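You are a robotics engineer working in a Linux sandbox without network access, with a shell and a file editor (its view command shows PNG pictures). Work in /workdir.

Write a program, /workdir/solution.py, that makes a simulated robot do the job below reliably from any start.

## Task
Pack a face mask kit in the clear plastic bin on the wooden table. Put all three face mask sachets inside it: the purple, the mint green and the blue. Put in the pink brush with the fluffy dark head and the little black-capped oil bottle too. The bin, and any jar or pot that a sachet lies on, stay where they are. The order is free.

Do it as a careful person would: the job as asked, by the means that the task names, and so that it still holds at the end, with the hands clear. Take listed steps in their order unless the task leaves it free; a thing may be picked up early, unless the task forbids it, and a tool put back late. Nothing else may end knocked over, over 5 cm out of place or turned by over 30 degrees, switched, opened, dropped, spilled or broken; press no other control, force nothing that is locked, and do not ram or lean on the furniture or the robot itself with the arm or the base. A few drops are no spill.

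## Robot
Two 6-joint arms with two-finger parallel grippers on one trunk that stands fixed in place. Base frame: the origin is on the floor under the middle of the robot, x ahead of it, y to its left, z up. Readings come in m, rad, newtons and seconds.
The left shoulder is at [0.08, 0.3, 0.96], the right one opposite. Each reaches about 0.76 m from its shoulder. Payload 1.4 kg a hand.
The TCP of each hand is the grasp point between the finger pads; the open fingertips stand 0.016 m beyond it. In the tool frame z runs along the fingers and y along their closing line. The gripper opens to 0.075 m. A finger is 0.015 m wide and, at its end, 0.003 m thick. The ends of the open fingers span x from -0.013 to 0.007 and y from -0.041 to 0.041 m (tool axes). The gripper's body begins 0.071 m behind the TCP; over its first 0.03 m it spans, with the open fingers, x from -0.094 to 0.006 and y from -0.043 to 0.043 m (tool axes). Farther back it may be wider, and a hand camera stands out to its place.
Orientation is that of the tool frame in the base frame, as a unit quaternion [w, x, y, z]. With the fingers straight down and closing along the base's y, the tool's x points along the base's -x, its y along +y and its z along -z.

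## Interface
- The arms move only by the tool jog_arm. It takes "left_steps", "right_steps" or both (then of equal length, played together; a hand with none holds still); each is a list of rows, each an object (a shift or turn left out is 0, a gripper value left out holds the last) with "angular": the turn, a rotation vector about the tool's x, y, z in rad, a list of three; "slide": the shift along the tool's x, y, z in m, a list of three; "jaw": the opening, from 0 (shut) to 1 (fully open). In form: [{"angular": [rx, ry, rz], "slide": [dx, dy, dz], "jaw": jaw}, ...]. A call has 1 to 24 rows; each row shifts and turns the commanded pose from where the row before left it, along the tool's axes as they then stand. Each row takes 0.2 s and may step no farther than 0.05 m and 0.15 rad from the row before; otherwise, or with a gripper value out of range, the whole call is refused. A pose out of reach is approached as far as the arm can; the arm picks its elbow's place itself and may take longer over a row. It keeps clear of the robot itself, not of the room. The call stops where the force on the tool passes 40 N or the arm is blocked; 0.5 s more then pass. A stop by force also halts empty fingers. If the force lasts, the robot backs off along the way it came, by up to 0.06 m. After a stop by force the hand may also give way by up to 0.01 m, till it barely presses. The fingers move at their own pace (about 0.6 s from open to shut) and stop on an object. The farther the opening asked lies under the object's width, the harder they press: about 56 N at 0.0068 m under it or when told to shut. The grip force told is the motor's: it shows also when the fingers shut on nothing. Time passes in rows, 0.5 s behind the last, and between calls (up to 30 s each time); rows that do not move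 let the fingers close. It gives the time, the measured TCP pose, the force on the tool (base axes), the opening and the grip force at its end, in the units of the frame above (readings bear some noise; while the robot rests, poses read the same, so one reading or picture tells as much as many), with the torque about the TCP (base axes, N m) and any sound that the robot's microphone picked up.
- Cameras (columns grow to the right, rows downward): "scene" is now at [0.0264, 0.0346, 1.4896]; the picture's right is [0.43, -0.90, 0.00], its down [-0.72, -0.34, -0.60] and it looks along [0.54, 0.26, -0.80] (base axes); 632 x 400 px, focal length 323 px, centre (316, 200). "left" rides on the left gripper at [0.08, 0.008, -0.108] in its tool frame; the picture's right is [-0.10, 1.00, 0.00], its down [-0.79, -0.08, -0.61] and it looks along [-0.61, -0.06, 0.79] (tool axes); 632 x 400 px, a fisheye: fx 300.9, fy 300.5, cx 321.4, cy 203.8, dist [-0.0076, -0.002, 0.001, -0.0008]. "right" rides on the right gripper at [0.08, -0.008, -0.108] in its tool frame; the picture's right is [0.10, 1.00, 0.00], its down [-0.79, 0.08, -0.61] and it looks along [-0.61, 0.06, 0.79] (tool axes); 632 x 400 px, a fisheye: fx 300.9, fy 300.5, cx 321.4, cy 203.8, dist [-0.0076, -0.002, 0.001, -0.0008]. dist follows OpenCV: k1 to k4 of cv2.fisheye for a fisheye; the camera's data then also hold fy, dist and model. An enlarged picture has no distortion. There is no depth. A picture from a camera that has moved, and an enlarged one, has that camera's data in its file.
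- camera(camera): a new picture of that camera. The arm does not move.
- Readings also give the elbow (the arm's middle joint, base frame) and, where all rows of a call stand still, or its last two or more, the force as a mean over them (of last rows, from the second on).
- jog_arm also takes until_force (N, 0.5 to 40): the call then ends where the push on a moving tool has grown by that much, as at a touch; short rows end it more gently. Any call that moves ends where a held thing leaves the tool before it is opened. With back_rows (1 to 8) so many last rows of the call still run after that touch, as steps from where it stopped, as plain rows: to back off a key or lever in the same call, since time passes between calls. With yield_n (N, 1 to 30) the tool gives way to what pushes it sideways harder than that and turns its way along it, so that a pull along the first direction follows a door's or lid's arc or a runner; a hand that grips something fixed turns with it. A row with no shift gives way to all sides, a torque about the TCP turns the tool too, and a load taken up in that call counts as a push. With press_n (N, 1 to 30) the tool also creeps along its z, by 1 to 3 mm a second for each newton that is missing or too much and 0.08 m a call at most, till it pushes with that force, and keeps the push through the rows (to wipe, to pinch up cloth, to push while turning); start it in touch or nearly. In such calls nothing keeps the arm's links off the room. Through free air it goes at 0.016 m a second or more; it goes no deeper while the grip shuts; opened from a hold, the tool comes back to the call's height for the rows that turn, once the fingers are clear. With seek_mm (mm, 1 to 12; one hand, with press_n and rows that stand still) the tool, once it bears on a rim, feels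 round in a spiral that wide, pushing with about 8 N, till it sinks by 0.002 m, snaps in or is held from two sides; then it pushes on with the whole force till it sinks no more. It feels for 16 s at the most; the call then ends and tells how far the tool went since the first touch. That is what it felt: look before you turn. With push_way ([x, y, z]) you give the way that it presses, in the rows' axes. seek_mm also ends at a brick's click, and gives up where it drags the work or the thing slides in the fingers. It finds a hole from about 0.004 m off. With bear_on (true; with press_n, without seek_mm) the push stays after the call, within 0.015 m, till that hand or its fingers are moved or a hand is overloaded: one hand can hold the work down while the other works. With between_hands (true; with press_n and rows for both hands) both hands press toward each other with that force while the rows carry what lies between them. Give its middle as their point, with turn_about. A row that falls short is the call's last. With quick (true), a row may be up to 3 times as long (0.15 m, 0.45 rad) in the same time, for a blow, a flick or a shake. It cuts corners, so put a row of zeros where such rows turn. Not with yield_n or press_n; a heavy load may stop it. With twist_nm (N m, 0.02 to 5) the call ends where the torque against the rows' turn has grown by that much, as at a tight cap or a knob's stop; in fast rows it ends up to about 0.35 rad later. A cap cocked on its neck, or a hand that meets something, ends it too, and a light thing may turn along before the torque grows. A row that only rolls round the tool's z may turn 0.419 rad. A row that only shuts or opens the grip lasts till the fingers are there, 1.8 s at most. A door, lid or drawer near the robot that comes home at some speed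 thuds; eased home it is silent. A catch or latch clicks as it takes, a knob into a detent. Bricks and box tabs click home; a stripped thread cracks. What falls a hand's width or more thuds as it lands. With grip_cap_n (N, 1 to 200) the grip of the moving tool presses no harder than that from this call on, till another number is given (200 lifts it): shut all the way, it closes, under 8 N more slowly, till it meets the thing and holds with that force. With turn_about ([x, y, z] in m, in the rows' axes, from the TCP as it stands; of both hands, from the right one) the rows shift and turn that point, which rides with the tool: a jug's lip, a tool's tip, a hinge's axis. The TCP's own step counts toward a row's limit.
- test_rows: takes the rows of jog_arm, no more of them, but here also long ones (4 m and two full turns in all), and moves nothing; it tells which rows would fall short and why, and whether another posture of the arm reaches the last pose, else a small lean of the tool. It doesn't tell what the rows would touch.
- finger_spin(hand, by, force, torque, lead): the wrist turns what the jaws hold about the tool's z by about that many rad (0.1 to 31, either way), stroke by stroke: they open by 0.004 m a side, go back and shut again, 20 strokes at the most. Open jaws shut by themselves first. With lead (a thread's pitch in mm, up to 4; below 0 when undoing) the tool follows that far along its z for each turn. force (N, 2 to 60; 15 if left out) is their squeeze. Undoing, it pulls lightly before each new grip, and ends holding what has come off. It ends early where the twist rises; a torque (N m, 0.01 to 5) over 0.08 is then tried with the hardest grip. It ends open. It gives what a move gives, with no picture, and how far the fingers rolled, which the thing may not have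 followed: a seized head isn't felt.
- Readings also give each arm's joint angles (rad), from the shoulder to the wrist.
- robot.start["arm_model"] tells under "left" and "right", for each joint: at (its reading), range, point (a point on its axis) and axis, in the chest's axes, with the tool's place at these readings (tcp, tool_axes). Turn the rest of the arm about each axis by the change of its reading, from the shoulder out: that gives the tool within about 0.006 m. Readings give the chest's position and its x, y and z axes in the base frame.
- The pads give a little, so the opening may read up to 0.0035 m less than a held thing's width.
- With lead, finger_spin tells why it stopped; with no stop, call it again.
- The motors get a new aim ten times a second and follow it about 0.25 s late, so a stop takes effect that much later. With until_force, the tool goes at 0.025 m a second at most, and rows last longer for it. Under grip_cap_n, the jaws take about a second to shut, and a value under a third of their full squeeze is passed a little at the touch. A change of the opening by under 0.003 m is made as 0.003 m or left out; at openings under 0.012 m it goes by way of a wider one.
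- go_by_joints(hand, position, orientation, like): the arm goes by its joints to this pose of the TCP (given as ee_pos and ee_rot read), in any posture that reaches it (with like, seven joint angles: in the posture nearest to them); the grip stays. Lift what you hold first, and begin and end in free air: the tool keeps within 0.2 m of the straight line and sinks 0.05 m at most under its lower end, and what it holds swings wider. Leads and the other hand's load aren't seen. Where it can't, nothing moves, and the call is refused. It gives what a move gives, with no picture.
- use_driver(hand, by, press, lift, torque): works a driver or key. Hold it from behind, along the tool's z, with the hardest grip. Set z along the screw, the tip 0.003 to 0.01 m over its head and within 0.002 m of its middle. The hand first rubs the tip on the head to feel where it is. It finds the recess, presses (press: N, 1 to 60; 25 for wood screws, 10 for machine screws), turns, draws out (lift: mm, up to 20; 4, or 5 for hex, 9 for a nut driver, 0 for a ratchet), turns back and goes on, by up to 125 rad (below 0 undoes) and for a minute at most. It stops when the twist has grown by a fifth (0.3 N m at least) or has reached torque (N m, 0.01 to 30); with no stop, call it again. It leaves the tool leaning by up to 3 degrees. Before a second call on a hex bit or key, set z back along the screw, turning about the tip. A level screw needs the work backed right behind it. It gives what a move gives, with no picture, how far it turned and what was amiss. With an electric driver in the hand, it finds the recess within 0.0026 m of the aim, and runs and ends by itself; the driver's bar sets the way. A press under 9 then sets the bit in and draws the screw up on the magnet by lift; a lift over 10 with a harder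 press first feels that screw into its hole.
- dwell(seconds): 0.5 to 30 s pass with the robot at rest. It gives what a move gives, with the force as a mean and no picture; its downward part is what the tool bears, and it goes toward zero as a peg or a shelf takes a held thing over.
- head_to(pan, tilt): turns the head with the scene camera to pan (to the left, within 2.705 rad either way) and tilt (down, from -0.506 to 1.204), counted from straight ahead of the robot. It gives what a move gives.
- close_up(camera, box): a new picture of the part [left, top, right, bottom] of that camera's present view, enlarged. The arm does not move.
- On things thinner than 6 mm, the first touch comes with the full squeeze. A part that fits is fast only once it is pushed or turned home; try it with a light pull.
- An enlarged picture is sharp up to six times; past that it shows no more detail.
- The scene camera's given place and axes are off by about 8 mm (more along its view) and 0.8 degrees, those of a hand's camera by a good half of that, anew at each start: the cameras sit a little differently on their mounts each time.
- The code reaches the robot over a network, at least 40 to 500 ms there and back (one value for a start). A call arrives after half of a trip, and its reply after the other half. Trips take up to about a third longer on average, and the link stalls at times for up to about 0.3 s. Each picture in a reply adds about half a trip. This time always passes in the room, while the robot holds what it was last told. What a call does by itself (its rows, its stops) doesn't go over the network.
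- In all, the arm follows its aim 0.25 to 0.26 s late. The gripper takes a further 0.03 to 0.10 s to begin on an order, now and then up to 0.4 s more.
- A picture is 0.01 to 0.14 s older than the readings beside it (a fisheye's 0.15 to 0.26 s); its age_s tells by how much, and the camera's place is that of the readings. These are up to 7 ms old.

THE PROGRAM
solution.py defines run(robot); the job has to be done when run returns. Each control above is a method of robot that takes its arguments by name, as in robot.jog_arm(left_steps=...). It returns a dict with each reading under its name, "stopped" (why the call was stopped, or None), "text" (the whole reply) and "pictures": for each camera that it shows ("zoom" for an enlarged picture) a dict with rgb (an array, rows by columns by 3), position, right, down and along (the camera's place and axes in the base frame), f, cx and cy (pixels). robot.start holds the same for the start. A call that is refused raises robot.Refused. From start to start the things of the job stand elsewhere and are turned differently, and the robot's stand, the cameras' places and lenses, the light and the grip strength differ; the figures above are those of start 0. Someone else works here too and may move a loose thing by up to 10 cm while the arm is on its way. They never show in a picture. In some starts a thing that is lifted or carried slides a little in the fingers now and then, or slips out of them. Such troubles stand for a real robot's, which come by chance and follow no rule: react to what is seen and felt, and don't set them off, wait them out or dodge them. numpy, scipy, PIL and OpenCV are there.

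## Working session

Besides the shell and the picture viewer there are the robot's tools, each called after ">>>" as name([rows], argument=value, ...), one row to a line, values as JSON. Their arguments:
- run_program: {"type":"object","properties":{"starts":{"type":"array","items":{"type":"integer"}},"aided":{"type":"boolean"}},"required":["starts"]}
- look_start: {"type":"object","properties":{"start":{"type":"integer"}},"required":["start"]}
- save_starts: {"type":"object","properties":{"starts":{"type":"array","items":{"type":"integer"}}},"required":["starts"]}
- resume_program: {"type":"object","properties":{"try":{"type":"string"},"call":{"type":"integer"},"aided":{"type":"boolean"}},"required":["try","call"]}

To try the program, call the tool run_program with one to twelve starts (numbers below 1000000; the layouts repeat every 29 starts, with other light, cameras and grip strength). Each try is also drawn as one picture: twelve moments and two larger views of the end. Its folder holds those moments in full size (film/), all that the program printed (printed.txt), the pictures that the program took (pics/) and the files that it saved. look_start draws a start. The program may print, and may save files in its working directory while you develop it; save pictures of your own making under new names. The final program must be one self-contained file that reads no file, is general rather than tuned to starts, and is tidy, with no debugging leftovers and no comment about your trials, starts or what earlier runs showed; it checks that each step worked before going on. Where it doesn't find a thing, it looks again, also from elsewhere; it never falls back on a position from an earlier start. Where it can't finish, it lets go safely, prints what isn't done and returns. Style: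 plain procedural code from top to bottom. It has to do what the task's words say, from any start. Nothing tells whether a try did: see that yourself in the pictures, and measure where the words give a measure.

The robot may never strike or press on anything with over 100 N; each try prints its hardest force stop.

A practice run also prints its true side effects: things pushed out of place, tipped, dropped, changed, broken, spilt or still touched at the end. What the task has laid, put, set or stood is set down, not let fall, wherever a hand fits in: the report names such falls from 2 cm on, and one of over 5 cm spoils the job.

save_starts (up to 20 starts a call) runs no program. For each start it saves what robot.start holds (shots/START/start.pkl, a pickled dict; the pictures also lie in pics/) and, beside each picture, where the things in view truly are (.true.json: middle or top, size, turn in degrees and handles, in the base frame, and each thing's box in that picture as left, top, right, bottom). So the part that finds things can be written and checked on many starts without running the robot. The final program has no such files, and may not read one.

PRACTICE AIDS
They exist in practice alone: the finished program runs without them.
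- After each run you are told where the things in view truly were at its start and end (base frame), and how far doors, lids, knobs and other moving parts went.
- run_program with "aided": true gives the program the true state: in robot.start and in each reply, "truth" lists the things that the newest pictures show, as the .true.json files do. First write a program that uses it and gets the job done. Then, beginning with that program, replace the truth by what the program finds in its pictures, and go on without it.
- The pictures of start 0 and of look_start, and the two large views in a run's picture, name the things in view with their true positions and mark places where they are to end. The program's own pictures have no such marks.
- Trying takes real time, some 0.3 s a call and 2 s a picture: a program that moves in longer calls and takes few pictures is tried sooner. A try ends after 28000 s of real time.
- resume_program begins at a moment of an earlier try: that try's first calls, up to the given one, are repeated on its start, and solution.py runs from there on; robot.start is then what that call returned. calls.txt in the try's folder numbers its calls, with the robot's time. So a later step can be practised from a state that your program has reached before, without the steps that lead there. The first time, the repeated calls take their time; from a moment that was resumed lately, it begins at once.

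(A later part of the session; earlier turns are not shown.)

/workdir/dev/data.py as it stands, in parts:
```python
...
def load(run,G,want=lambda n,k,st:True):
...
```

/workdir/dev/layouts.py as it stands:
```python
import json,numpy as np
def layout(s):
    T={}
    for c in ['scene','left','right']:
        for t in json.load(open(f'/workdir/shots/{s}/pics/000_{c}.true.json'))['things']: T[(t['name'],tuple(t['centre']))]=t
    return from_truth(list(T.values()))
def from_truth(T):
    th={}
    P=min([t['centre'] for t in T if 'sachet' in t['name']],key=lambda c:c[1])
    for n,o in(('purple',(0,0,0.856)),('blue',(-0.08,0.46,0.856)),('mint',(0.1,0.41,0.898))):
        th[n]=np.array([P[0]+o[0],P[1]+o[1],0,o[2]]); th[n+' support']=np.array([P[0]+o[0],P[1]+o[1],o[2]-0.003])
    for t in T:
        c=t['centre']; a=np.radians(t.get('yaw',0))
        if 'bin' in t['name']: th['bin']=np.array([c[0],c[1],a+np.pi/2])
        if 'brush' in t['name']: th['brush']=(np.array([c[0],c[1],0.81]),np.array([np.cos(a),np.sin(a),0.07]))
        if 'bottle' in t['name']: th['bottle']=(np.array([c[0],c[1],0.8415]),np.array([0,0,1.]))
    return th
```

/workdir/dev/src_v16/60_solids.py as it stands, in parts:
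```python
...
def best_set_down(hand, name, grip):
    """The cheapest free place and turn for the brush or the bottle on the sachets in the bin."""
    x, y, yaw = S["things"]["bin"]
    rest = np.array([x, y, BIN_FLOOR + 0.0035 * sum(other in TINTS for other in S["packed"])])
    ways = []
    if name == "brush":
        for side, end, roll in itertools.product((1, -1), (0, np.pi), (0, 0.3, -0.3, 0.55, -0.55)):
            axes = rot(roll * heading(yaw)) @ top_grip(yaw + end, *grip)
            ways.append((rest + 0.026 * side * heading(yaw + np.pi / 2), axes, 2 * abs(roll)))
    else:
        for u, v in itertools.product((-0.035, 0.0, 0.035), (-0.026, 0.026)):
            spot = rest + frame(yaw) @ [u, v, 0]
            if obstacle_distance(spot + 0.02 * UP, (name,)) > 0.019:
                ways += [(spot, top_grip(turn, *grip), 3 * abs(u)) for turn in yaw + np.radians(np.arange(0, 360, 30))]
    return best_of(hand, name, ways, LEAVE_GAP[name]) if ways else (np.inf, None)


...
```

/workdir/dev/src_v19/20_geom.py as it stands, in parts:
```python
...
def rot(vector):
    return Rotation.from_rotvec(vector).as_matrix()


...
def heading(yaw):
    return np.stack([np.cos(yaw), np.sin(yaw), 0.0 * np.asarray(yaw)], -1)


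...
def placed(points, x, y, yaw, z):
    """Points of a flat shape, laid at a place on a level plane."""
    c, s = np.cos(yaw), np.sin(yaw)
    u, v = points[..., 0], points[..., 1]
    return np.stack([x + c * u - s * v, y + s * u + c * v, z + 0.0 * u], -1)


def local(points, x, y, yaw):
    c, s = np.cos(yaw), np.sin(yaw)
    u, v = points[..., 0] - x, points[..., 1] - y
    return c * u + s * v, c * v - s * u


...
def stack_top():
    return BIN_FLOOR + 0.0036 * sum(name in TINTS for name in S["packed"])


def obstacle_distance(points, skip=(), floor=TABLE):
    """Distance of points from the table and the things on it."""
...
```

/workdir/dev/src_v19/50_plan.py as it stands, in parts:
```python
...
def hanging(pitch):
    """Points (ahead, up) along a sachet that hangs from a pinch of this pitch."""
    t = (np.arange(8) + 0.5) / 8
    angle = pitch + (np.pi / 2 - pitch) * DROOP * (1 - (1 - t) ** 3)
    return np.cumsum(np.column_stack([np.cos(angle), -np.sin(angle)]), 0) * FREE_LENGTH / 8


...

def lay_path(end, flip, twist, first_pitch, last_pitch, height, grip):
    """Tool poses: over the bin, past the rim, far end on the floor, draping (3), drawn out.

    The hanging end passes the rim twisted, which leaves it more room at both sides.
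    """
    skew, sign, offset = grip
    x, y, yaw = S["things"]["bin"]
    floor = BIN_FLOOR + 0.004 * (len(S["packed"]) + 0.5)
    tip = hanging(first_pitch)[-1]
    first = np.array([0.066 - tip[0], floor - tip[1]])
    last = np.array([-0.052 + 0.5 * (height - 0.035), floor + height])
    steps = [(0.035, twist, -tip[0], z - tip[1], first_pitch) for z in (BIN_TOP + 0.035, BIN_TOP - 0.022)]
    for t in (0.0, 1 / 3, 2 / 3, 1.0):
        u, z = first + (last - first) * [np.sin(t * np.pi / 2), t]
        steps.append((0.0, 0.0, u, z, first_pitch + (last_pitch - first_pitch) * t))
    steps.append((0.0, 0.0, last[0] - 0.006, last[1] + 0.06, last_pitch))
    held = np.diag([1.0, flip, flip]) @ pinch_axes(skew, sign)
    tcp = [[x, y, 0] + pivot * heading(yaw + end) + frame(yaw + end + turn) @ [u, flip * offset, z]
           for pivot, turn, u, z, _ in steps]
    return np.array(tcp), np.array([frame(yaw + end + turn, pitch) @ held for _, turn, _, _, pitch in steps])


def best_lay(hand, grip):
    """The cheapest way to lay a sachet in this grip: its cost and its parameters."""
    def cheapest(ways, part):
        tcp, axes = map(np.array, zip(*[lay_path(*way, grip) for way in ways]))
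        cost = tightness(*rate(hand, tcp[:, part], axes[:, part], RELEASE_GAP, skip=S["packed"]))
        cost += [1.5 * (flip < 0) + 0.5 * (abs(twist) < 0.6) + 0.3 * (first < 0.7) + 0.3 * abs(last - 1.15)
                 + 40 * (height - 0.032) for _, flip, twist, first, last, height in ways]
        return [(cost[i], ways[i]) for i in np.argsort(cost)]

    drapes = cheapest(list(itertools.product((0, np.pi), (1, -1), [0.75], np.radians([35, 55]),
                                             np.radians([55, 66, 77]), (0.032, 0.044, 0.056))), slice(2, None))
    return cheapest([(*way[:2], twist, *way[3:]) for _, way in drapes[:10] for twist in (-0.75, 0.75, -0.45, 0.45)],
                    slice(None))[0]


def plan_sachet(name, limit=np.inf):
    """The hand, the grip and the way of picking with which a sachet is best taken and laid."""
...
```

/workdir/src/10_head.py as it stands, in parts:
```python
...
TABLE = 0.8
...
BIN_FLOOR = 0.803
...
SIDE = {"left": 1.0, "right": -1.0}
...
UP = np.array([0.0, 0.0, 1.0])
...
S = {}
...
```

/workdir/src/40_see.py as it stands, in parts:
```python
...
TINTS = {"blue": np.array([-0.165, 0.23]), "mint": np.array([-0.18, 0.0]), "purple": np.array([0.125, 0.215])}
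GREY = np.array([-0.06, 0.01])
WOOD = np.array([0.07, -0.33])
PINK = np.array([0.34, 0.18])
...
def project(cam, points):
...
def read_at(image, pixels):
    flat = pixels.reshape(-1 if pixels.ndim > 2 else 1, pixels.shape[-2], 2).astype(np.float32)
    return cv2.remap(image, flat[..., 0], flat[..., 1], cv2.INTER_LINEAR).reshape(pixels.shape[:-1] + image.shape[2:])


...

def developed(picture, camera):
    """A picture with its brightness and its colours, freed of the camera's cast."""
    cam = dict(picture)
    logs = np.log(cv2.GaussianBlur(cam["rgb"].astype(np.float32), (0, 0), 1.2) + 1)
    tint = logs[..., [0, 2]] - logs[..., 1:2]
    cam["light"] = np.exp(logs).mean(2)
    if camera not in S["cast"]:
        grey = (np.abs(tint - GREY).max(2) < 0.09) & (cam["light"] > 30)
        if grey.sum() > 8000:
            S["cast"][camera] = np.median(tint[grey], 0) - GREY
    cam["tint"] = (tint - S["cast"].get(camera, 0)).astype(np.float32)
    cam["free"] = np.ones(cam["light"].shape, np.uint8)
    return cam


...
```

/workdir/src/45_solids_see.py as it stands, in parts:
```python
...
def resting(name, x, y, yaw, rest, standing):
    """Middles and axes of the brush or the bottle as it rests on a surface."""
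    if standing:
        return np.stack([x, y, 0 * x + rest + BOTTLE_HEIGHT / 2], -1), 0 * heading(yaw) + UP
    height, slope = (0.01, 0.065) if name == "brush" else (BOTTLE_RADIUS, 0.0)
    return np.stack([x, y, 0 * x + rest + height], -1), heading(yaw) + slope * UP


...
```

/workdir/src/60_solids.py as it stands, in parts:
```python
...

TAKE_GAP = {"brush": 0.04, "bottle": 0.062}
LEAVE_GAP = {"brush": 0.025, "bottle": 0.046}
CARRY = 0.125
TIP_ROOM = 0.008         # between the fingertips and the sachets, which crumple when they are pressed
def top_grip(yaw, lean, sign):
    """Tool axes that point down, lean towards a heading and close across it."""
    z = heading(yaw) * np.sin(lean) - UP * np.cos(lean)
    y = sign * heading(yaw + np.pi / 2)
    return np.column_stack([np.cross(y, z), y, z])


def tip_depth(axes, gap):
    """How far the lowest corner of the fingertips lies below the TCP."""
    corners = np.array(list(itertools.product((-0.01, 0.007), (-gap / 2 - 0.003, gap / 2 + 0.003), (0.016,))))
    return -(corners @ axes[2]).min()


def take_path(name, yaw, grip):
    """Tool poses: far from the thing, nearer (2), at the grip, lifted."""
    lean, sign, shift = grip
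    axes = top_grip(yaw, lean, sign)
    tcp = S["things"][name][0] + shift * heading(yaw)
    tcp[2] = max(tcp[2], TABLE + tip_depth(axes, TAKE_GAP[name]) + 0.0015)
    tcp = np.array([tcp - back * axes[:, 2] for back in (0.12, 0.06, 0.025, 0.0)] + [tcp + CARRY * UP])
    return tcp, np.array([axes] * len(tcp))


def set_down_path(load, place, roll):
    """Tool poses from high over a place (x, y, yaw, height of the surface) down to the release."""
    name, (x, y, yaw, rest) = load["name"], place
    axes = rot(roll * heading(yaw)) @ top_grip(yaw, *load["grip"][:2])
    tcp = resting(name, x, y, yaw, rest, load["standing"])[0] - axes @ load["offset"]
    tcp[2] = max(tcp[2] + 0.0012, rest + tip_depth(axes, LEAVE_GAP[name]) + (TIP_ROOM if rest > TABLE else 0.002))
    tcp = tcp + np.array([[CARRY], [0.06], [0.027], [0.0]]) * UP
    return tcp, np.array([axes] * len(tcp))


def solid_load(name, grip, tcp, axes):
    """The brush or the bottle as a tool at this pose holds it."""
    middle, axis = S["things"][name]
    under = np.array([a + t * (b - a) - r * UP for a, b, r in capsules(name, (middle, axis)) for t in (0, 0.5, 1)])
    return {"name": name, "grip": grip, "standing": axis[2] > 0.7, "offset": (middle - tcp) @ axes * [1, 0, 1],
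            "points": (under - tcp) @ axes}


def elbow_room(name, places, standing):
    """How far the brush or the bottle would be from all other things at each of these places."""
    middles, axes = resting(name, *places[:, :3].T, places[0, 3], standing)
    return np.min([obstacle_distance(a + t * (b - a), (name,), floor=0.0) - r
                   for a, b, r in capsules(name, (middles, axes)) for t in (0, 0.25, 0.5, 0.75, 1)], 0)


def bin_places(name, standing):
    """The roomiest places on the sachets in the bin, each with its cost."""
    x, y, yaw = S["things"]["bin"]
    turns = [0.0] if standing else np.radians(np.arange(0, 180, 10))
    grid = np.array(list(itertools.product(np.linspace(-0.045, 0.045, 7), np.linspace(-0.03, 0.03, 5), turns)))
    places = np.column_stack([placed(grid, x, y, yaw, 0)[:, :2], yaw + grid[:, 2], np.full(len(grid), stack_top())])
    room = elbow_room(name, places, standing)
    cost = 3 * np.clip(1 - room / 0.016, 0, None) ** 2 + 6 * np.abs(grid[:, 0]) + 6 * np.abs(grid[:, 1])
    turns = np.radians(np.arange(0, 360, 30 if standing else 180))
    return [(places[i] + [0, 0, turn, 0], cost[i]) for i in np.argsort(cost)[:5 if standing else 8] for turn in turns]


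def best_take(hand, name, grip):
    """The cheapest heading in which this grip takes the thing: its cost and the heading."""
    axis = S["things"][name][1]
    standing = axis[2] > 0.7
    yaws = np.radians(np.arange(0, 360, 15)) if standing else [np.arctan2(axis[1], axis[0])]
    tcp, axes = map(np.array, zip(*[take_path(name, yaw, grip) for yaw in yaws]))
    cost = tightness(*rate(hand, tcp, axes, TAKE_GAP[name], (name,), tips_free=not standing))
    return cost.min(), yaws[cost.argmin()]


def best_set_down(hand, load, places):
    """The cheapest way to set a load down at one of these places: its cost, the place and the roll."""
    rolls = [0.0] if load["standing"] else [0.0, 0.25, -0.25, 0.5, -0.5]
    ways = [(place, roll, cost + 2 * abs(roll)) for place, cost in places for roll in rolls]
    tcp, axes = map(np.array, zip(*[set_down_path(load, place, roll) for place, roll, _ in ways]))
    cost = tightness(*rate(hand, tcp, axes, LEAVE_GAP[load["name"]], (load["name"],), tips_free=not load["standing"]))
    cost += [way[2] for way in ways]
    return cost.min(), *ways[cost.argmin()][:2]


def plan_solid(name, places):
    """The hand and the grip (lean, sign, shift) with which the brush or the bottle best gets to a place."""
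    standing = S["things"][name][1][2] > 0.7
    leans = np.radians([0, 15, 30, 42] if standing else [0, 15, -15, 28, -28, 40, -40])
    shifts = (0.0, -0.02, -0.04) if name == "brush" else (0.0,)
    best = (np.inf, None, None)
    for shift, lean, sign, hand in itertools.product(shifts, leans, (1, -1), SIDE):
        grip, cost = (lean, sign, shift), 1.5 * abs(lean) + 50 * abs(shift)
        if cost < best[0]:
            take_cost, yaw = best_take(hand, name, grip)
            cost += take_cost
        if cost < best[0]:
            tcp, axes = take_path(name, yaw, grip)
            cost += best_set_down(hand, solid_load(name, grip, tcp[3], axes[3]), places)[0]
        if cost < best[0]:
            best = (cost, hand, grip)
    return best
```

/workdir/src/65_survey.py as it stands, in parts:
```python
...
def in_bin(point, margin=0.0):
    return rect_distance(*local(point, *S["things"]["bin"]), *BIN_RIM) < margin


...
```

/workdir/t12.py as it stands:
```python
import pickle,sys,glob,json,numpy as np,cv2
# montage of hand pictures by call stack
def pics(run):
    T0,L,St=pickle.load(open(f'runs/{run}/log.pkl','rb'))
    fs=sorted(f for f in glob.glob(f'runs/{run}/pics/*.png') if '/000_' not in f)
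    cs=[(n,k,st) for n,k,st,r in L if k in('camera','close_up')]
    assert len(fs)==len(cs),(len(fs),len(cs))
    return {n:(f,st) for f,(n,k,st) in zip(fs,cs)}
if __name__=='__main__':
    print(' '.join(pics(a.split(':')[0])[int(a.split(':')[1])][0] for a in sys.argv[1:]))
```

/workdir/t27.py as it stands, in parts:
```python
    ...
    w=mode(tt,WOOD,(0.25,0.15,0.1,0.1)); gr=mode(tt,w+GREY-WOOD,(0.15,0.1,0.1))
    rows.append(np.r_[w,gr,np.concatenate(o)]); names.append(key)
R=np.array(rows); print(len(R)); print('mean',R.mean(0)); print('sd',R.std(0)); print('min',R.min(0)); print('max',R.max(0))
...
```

```bash
cd /workdir && cat > t28.py <<'E'
import glob,sys,re,json,pickle
for f in sorted(glob.glob('src/*.py')): exec(open(f).read())
sys.path.insert(0,'dev'); from data import load
np.set_printoptions(precision=3,suppress=True,linewidth=200)
def tints(rgb):
    logs=np.log(cv2.GaussianBlur(rgb.astype(np.float32),(0,0),1.2)+1); return logs[...,[0,2]]-logs[...,1:2],np.exp(logs).mean(2)
def mode(t,c,rs):
    for r in rs: 
        m=np.linalg.norm(t-c,axis=1)<r
        if m.sum()<50: return c*np.nan
        c=np.median(t[m],0)
    return c
def refs(rgb):
    t,l=tints(rgb); tt=t[l>30]; w=mode(tt,WOOD,(0.25,0.15,0.1,0.1)); return np.r_[w,mode(tt,w+GREY-WOOD,(0.15,0.1,0.1))]
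rows=[]
g=np.dstack(np.meshgrid(np.linspace(-.06,.06,12),np.linspace(-.04,.04,8)))
for d in sorted(glob.glob('runs/02[03]_start*')):
    got={}
    for n,kind,st,f,cam,T in load(d[5:],globals(),lambda n,k,st:'calibrate_arm' in st):
        b=S['things']['blue support']; t,l=tints(cam['rgb'])
        e=got.setdefault(kind,{'first':refs(cam['rgb']),'o':[]})
        for (dx,dy,z),name in zip(((0,0,.856),(.18,-.05,.898),(.08,-.46,.856)),TINTS):
            px=project(cam,placed(g,b[0]+dx,b[1]+dy,0,z)); fr=read_at(cam['free'],px)
            if fr.mean()>0.9: e['o'].append(np.median(read_at(t,px).reshape(-1,2),0)-TINTS[name])
    for kind,e in got.items():
        rows.append(np.r_[np.median(e['o'],0),refs(cv2.imread(f'{d}/pics/000_{kind}.png')[...,::-1]),e['first'],S['cast'][kind]])
R=np.array(rows); print(len(R),'true cast sd',R[:,:2].std(0),np.abs(R[:,:2]).max(0))
for k,nm in enumerate(['start wood','start grey','first wood','first grey','old']):
    res=R[:,2+2*k:4+2*k]-R[:,:2]; print(nm,np.isnan(res[:,0]).sum(),'mean',np.nanmean(res,0),'sd',np.nanstd(res,0),'max',np.nanmax(np.abs(res-np.nanmean(res,0)),0))
E
python3 t28.py
```

```text
48 true cast sd [0.033 0.025] [0.097 0.062]
start wood 0 mean [ 0.066 -0.311] sd [0.025 0.063] max [0.106 0.264]
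start grey 1 mean [-0.042 -0.025] sd [0.013 0.027] max [0.059 0.161]
first wood 0 mean [ 0.058 -0.289] sd [0.023 0.059] max [0.114 0.277]
first grey 1 mean [-0.05   0.005] sd [0.007 0.008] max [0.019 0.02 ]
old 0 mean [ 0.01  -0.005] sd [0.007 0.008] max [0.019 0.02 ]
```

```bash
cd /workdir && python3 - <<'E'
p='src/40_see.py'; s=open(p).read()
s=s.replace("WOOD = np.array([0.07, -0.33])","WOOD = np.array([0.053, -0.285])")
old=s[s.index('    if camera not in S["cast"]:'):s.index('    cam["free"] = np.ones')]
s=s.replace(old,'''    if camera not in S["cast"]:
        S["cast"][camera] = colour_cast(tint[cam["light"] > 30])
    cam["tint"] = (tint - S["cast"][camera]).astype(np.float32)
''')
s=s.replace('''def developed(''','''def colour_cast(tints):
    """The shift of colours that best explains a wide picture's grey room and wooden table."""
    edges = np.arange(-0.35, 0.351, 0.005), np.arange(-0.22, 0.221, 0.005)
    votes = sum(weight * np.sqrt(cv2.GaussianBlur(np.histogram2d(*(tints - colour).T, edges)[0], (0, 0), 6))
                for colour, weight in ((GREY, 1.0), (WOOD, 0.7)))
    return np.array([edge[i] + 0.0025 for edge, i in zip(edges, np.unravel_index(votes.argmax(), votes.shape))])


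def developed(''')
open(p,'w').write(s)
E
sed -i "s/^def refs(rgb):/def refs(rgb):\n    t,l=tints(rgb); c=colour_cast(t[l>30]); return np.r_[c,c]\ndef refs0(rgb):/" t28.py && python3 t28.py
sed -i "s/    rows.append(np.r_\[w,gr/    w=colour_cast(tt); rows.append(np.r_[w,gr/" t27.py && python3 t27.py | sed -n '2p;10,11p'
```

```text
48 true cast sd [0.033 0.025] [0.097 0.062]
start wood 0 mean [ 0.019 -0.037] sd [0.012 0.022] max [0.021 0.042]
start grey 0 mean [ 0.019 -0.037] sd [0.012 0.022] max [0.021 0.042]
first wood 0 mean [ 0.008 -0.002] sd [0.007 0.009] max [0.019 0.021]
first grey 0 mean [ 0.008 -0.002] sd [0.007 0.009] max [0.019 0.021]
old 0 mean [ 0.01  -0.005] sd [0.007 0.008] max [0.019 0.02 ]
mean [ 0.011 -0.02  -0.058  0.01  -0.16   0.229 -0.181 -0.002  0.13   0.206]
wood weight 1 sd [0.    0.    0.031 0.069 0.005 0.006 0.004 0.005 0.005 0.009] max [0.011 0.013 0.012 0.014 0.011 0.017]
[-0.177  0.068 -0.235  0.076 -0.36   0.32  -0.377  0.095 -0.055  0.284]
```

```bash
cd /workdir && cp -r src dev/src_v23 && cat t11.py | head -40; ls shots | head -40 | tr '\n' ' '; python3 - <<'E'
import cv2,numpy as np
from t12 import pics
P=pics('020_start3217'); i=cv2.imread(P[192][0])[20:190,250:390]; P=pics('020_start3247'); 
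n=[n for n in P if 'take_solid' in P[n][1]][-1]; j=cv2.imread(P[n][0])[20:190,250:390]
cv2.imwrite('m.png',cv2.resize(np.hstack([i,j]),None,fx=4,fy=4,interpolation=cv2.INTER_CUBIC))
E
```

```text
import glob,time,sys
for f in sorted(glob.glob('src/*.py'))[:-1]: exec(open(f).read())
exec(open('dev/layouts.py').read())
for s in (map(int,sys.argv[1:]) if sys.argv[1:] else range(29)):
    S.update(things=layout(s),packed=list(TINTS),arm_fix={h:np.zeros(15) for h in SIDE}); o=f'{s:2d}'; t=time.time()
    for n in TINTS: del S['things'][n]
    for n in('brush','bottle'):
        st=n=='bottle'; places=bin_places(n,st); c,h,g=plan_solid(n,places)
        if h is None: o+=f' | {n} NONE'
        else:
            tc,yaw=best_take(h,n,g); tcp,axes=take_path(n,yaw,g); lc,pl,roll=best_set_down(h,solid_load(n,g,tcp[3],axes[3]),places)
            u,v=local(pl,*S['things']['bin'])
            o+=f' | {h[0]} {c:.1f} (take {tc:.1f} set {lc:.1f}) lean{np.degrees(g[0]):.0f} s{g[1]} sh{g[2]} roll{roll} uv {u*1e3:.0f},{v*1e3:.0f} {np.degrees(pl[2]-S["things"]["bin"][2]):.0f}'
            S['things'][n]=resting(n,*pl,st)
        S['packed'].append(n)
    print(o,'%.1fs'%(time.time()-t),flush=True)
0 1 10 11 12 13 14 15 16 17 18 19 2 20 21 22 23 24 25 26 27 28 29 3 30 31 4 5 6 7 8 9 
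```

View /workdir/m.png

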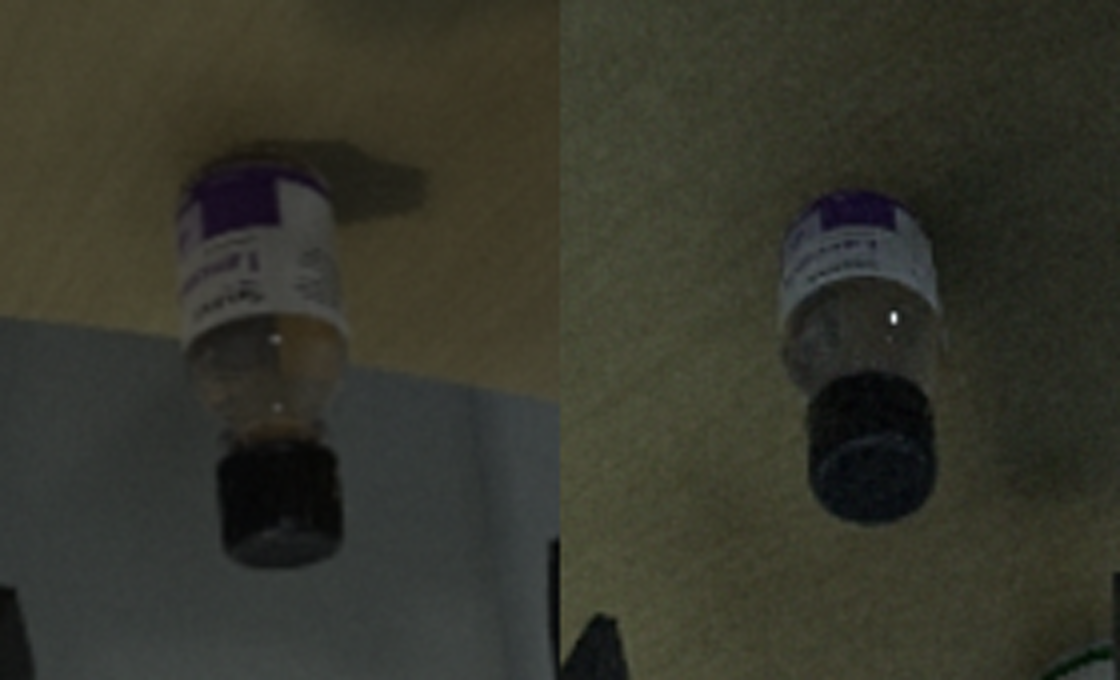

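```bash
cd /workdir && python3 - <<'E'
p='src/60_solids.py'; s=open(p).read()
s=s.replace('''TAKE_GAP = {"brush": 0.04, "bottle": 0.062}
LEAVE_GAP = {"brush": 0.025, "bottle": 0.046}
''','''TAKE_GAP = {"brush": 0.04, "bottle": 0.058}
CAP = 0.033              # from the bottle's middle to that of its cap
CORNERS = np.array([[1, 1], [1, -1], [-1, 1], [-1, -1]]) * [0.072, 0.042]
''')
s=s.replace('''    tcp = S["things"][name][0] + shift * heading(yaw)
''','''    middle, axis = S["things"][name]
    tcp = middle + shift * axis + 0.003 * axes[:, 0]
''')
s=s.replace('''def set_down_path(load, place, roll):
    """Tool poses from high over a place (x, y, yaw, height of the surface) down to the release."""
    name, (x, y, yaw, rest) = load["name"], place
    axes = rot(roll * heading(yaw)) @ top_grip(yaw, *load["grip"][:2])
    tcp = resting(name, x, y, yaw, rest, load["standing"])[0] - axes @ load["offset"]
    tcp[2] = max(tcp[2] + 0.0012, rest + tip_depth(axes, LEAVE_GAP[name]) + (TIP_ROOM if rest > TABLE else 0.002))
''','''def pose_in_bin(name, place, standing):
    """The middle and the axis of the brush or the bottle at a place (along, across, turn) in the bin."""
    x, y, _ = placed(place[..., :2], *S["things"]["bin"], 0).T
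    return resting(name, x, y, S["things"]["bin"][2] + place[..., 2], stack_top(), standing)


def set_down_path(load, place, roll):
    """Tool poses from high over a place in the bin down to the release."""
    yaw = S["things"]["bin"][2] + place[2]
    axes = rot(roll * heading(yaw)) @ top_grip(yaw, *load["grip"][:2])
    tcp = pose_in_bin(load["name"], place, load["standing"])[0] - axes @ load["offset"]
    tcp[2] = max(tcp[2] + 0.001 * (1 if stack_top() > BIN_FLOOR else -1),
                 stack_top() + tip_depth(axes, load["gap"]) + TIP_ROOM)
''')
old=s[s.index('def solid_load'):s.index('def best_take')]
s=s.replace(old,'''def solid_load(name, grip, tcp, axes):
    """The brush or the bottle as a tool at this pose holds it, and the opening that frees it."""
    middle, axis = S["things"][name]
    under = np.array([a + t * (b - a) - r * UP for a, b, r in capsules(name, (middle, axis)) for t in (0, 0.5, 1)])
    standing = axis[2] > 0.7
    return {"name": name, "grip": grip, "standing": standing, "offset": (middle - tcp) @ axes * [1, 0, 1],
            "points": (under - tcp) @ axes, "gap": 0.025 if name == "brush" else 0.034 if standing else 0.045}


def corner_places():
    """The corners of the empty bin, each costed by how well the sachets are then laid beside the bottle."""
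    pose, places = S["things"]["bottle"], []
    for corner in CORNERS:
        S["things"]["bottle"] = pose_in_bin("bottle", np.r_[corner, 0], True)
        cost = sum(plan_sachet(name, 8.0)[0] for name in TINTS if name in S["things"])
        places += [(np.r_[corner, turn], cost) for turn in np.radians(range(0, 360, 30))]
    S["things"]["bottle"] = pose
    least = min(cost for _, cost in places)
    return [(place, cost - least) for place, cost in places]


def bin_places(name):
    """Places in the bin, each with its cost: a bare corner for the standing bottle, else the roomiest ones."""
    standing = S["things"][name][1][2] > 0.7
    if standing and stack_top() == BIN_FLOOR:
        return corner_places()
    turns = [0.0] if standing else np.radians(np.arange(0, 180, 10))
    grid = np.array(list(itertools.product(np.linspace(-0.045, 0.045, 7), np.linspace(-0.03, 0.03, 5), turns)))
    room = np.min([obstacle_distance(a + t * (b - a), (name,), floor=0.0) - r
                   for a, b, r in capsules(name, pose_in_bin(name, grid, standing)) for t in np.linspace(0, 1, 9)], 0)
    cost = 3 * np.clip(1 - room / 0.016, 0, None) ** 2 + 6 * np.abs(grid[:, 0]) + 6 * np.abs(grid[:, 1])
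    turns = np.radians(np.arange(0, 360, 30 if standing else 180)) if standing else [0.0]
    return [(grid[i] + [0, 0, turn], cost[i]) for i in np.argsort(cost)[:5 if standing else 24] for turn in turns]


''')
s=s.replace("turns = [0.0] if standing else np.radians(np.arange(0, 180, 10))","turns = [0.0] if standing else np.radians(np.arange(0, 360, 10))")
s=s.replace("    turns = np.radians(np.arange(0, 360, 30 if standing else 180)) if standing else [0.0]\n","    turns = np.radians(np.arange(0, 360, 30)) if standing else [0.0]\n")
s=s.replace('LEAVE_GAP[load["name"]]','load["gap"]')
s=s.replace('shifts = (0.0, -0.02, -0.04) if name == "brush" else (0.0,)','shifts = [0.0, -0.02, -0.04] if name == "brush" else [CAP if standing else 0.0]')
s=s.replace('1.5 * abs(lean) + 50 * abs(shift)','1.5 * abs(lean) + 50 * (shifts[0] - shift)')
open(p,'w').write(s)

p='src/50_plan.py'; s=open(p).read()
s=s.replace('''    floor = BIN_FLOOR + 0.004 * (len(S["packed"]) + 0.5)
    tip = hanging(first_pitch)[-1]
    first = np.array([0.066 - tip[0], floor - tip[1]])
    last = np.array([-0.052 + 0.5 * (height - 0.035), floor + height])
''','''    floor = stack_top() + 0.003
    ahead, aside = bottle_corner(end)
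    shift = 0.0 if ahead == 0 else -0.019 if ahead > 0 else 0.006
    tip = hanging(first_pitch)[-1]
    first = np.array([0.066 + shift - tip[0], floor - tip[1]])
    last = np.array([-0.052 + shift + 0.5 * (height - 0.035), floor + height])
''')
s=s.replace('''def lay_path(''','''def bottle_corner(end):
    """The signs (ahead, left) of the bin's corner in which the bottle stands, seen from one end; else zeros."""
    if "bottle" in S["things"] and S["things"]["bottle"][1][2] > 0.7 and in_bin(S["things"]["bottle"][0]):
        x, y, yaw = S["things"]["bin"]
        return np.sign(local(S["things"]["bottle"][0], x, y, yaw + end))
    return np.zeros(2)


def lay_path(''')
s=s.replace("    ahead, aside = bottle_corner(end)\n    shift = 0.0 if ahead == 0 else -0.019 if ahead > 0 else 0.006\n","    shift = np.interp(bottle_corner(end)[0], [-1, 0, 1], [0.006, 0.0, -0.019])\n")
s=s.replace('RELEASE_GAP, skip=S["packed"]))','RELEASE_GAP))')
s=s.replace('''    return cheapest([(*way[:2], twist, *way[3:]) for _, way in drapes[:10] for twist in (-0.75, 0.75, -0.45, 0.45)],
                    slice(None))[0]''','''    ways = []
    for _, (end, flip, _, *drape) in drapes[:10]:
        ahead, left = bottle_corner(end)
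        ways += [(end, flip, twist, *drape) for twist in (-0.75, 0.75, -0.45, 0.45) if ahead <= 0 or twist * left > 0]
    return cheapest(ways, slice(None))[0]''')
open(p,'w').write(s)
E
cat > t29.py <<'E'
import glob,time,sys
for f in sorted(glob.glob('src/*.py')): exec(open(f).read())
exec(open('dev/layouts.py').read())
for s in map(int,sys.argv[1:]):
    S.update(things=layout(s),packed=set(),arm_fix={h:np.zeros(15) for h in SIDE}); o=f'{s:2d}'; t=time.time()
    for n in ['bottle',*TINTS,'brush']:
        if n in TINTS:
            c,h,g,pick=plan_sachet(n)
            if h is None: o+=f' | {n} NONE'
            else:
                lc,w=best_lay(h,g); o+=f' | {h[0]} {c:.1f}/{lc:.1f} {"far" if bottle_corner(w[0])[0]>0 else "near"} f{w[1]} h{w[5]*1e3:.0f}'
            del S['things'][n]
        else:
            st=n=='bottle'; places=bin_places(n); c,h,g=plan_solid(n,places)
            if st: o+=' '+str([round(float(c),1) for _,c in places[::12]])
            if h is None: o+=f' | {n} NONE'; continue
            tc,yaw=best_take(h,n,g); tcp,axes=take_path(n,yaw,g); lc,pl,roll=best_set_down(h,solid_load(n,g,tcp[3],axes[3]),places)
            o+=f' | {h[0]} {c:.1f}/{lc:.1f} lean{np.degrees(g[0]):.0f} sh{g[2]} uv {pl[0]*1e3:.0f},{pl[1]*1e3:.0f} {np.degrees(pl[2]):.0f}'
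            S['things'][n]=pose_in_bin(n,pl,st)
        S['packed'].add(n)
    print(o,'%.0fs'%(time.time()-t),flush=True)
E
(OMP_NUM_THREADS=1 timeout 570 python3 t29.py $(seq 0 14) > o1.txt 2>&1 &); OMP_NUM_THREADS=1 timeout 560 python3 t29.py $(seq 15 28) > o2.txt 2>&1; cat o1.txt o2.txt
```

```text
 0 [3.5, 1.4, 0.0, 1.3] | l 2.1/1.3 lean30 sh0.033 uv -72,42 0 | l 0.7/0.5 near f1 h32 | l 0.5/0.5 near f1 h44 | l 0.9/0.5 near f1 h44 | l 0.6/0.2 lean15 sh0.0 uv 0,0 30 53s
 1 [4.0, 0.0, 5.4, 0.5] | l 6.2/5.4 lean30 sh0.033 uv 72,42 270 | l 3.1/1.9 near f1 h32 | l 2.2/1.5 near f1 h56 | l 3.6/3.0 near f-1 h56 | l 2.9/2.5 lean15 sh0.0 uv 0,-15 170 118s
 2 [1.5, 2.3, 0.8, 0.0] | r 1.6/1.2 lean15 sh0.033 uv -72,-42 0 | r 0.6/0.5 near f1 h32 | l 1.0/0.3 near f1 h32 | r 0.6/0.5 near f1 h44 | l 0.6/0.2 lean-15 sh0.0 uv 0,0 150 52s
 3 [1.6, 7.7, 1.7, 0.0] | l 2.1/1.3 lean30 sh0.033 uv -72,-42 0 | l 1.0/0.5 near f1 h32 | l 0.5/0.3 near f1 h32 | l 0.5/0.2 near f1 h32 | l 1.1/0.7 lean-15 sh0.0 uv 0,0 330 73s
 4 [1.1, 2.4, 0.0, 3.9] | l 2.6/1.5 lean42 sh0.033 uv -72,42 90 | l 2.0/0.5 near f1 h44 | l 1.0/0.3 near f1 h32 | r 1.2/1.0 far f1 h56 | l 2.1/1.6 lean-15 sh0.0 uv 0,15 200 103s
 5 [1.1, 0.0, 2.5, 1.3] | l 2.1/1.3 lean30 sh0.033 uv 72,-42 180 | l 0.9/0.5 near f1 h32 | l 0.6/0.5 near f1 h44 | l 0.5/0.5 near f1 h44 | l 0.9/0.2 lean-28 sh0.0 uv 0,0 30 107s
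15 [1.6, 0.0, 1.9, 0.8] | l 2.2/1.4 lean30 sh0.033 uv 72,-42 90 | l 0.7/0.5 near f1 h32 | l 0.8/0.3 near f1 h32 | l 0.3/0.2 near f1 h32 | l 0.9/0.2 lean28 sh0.0 uv 0,0 30 51s
16 [1.4, 0.0, 0.7, 1.1] | r 1.7/1.3 lean15 sh0.033 uv 72,-42 180 | l 1.3/0.5 near f1 h44 | l 1.2/0.5 near f1 h44 | r 1.0/0.5 near f1 h44 | l 0.6/0.2 lean15 sh0.0 uv 0,0 30 60s
17 [1.7, 1.4, 0.0, 0.4] | l 2.1/1.3 lean30 sh0.033 uv -72,42 0 | l 2.4/0.6 near f1 h44 | l 0.5/0.3 near f1 h32 | l 0.5/0.5 near f1 h44 | l 0.2/0.2 lean0 sh0.0 uv 0,0 30 52s
18 [0.5, 0.0, 0.8, 1.1] | r 2.1/1.3 lean30 sh0.033 uv 72,-42 180 | l 0.8/0.5 near f1 h32 | l 0.8/0.3 near f1 h32 | l 1.2/0.6 near f1 h44 | l 1.1/1.1 lean0 sh0.0 uv 0,15 200 58s
19 [1.8, 3.5, 1.1, 0.0] | r 2.1/1.3 lean30 sh0.033 uv -72,-42 0 | r 1.2/0.5 near f1 h32 | l 1.1/1.0 near f1 h44 | r 0.3/0.2 near f1 h32 | l 3.3/2.3 lean-40 sh0.0 uv 0,15 190 100s
20 [3.4, 1.3, 0.0, 3.0] | l 1.6/1.2 lean15 sh0.033 uv -72,42 0 | l 1.0/0.6 near f1 h44 | l 0.6/0.4 near f1 h32 | l 0.5/0.5 near f1 h44 | l 0.9/0.2 lean-28 sh0.0 uv 0,0 210 93s
21 [0.5, 0.0, 1.3, 2.3] | r 2.1/1.3 lean30 sh0.033 uv 72,-42 180 | l 1.9/0.6 near f1 h44 | l 0.6/0.3 near f1 h32 | r 0.9/0.8 near f1 h44 | l 1.1/1.1 lean0 sh0.0 uv 0,15 200 103s
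```

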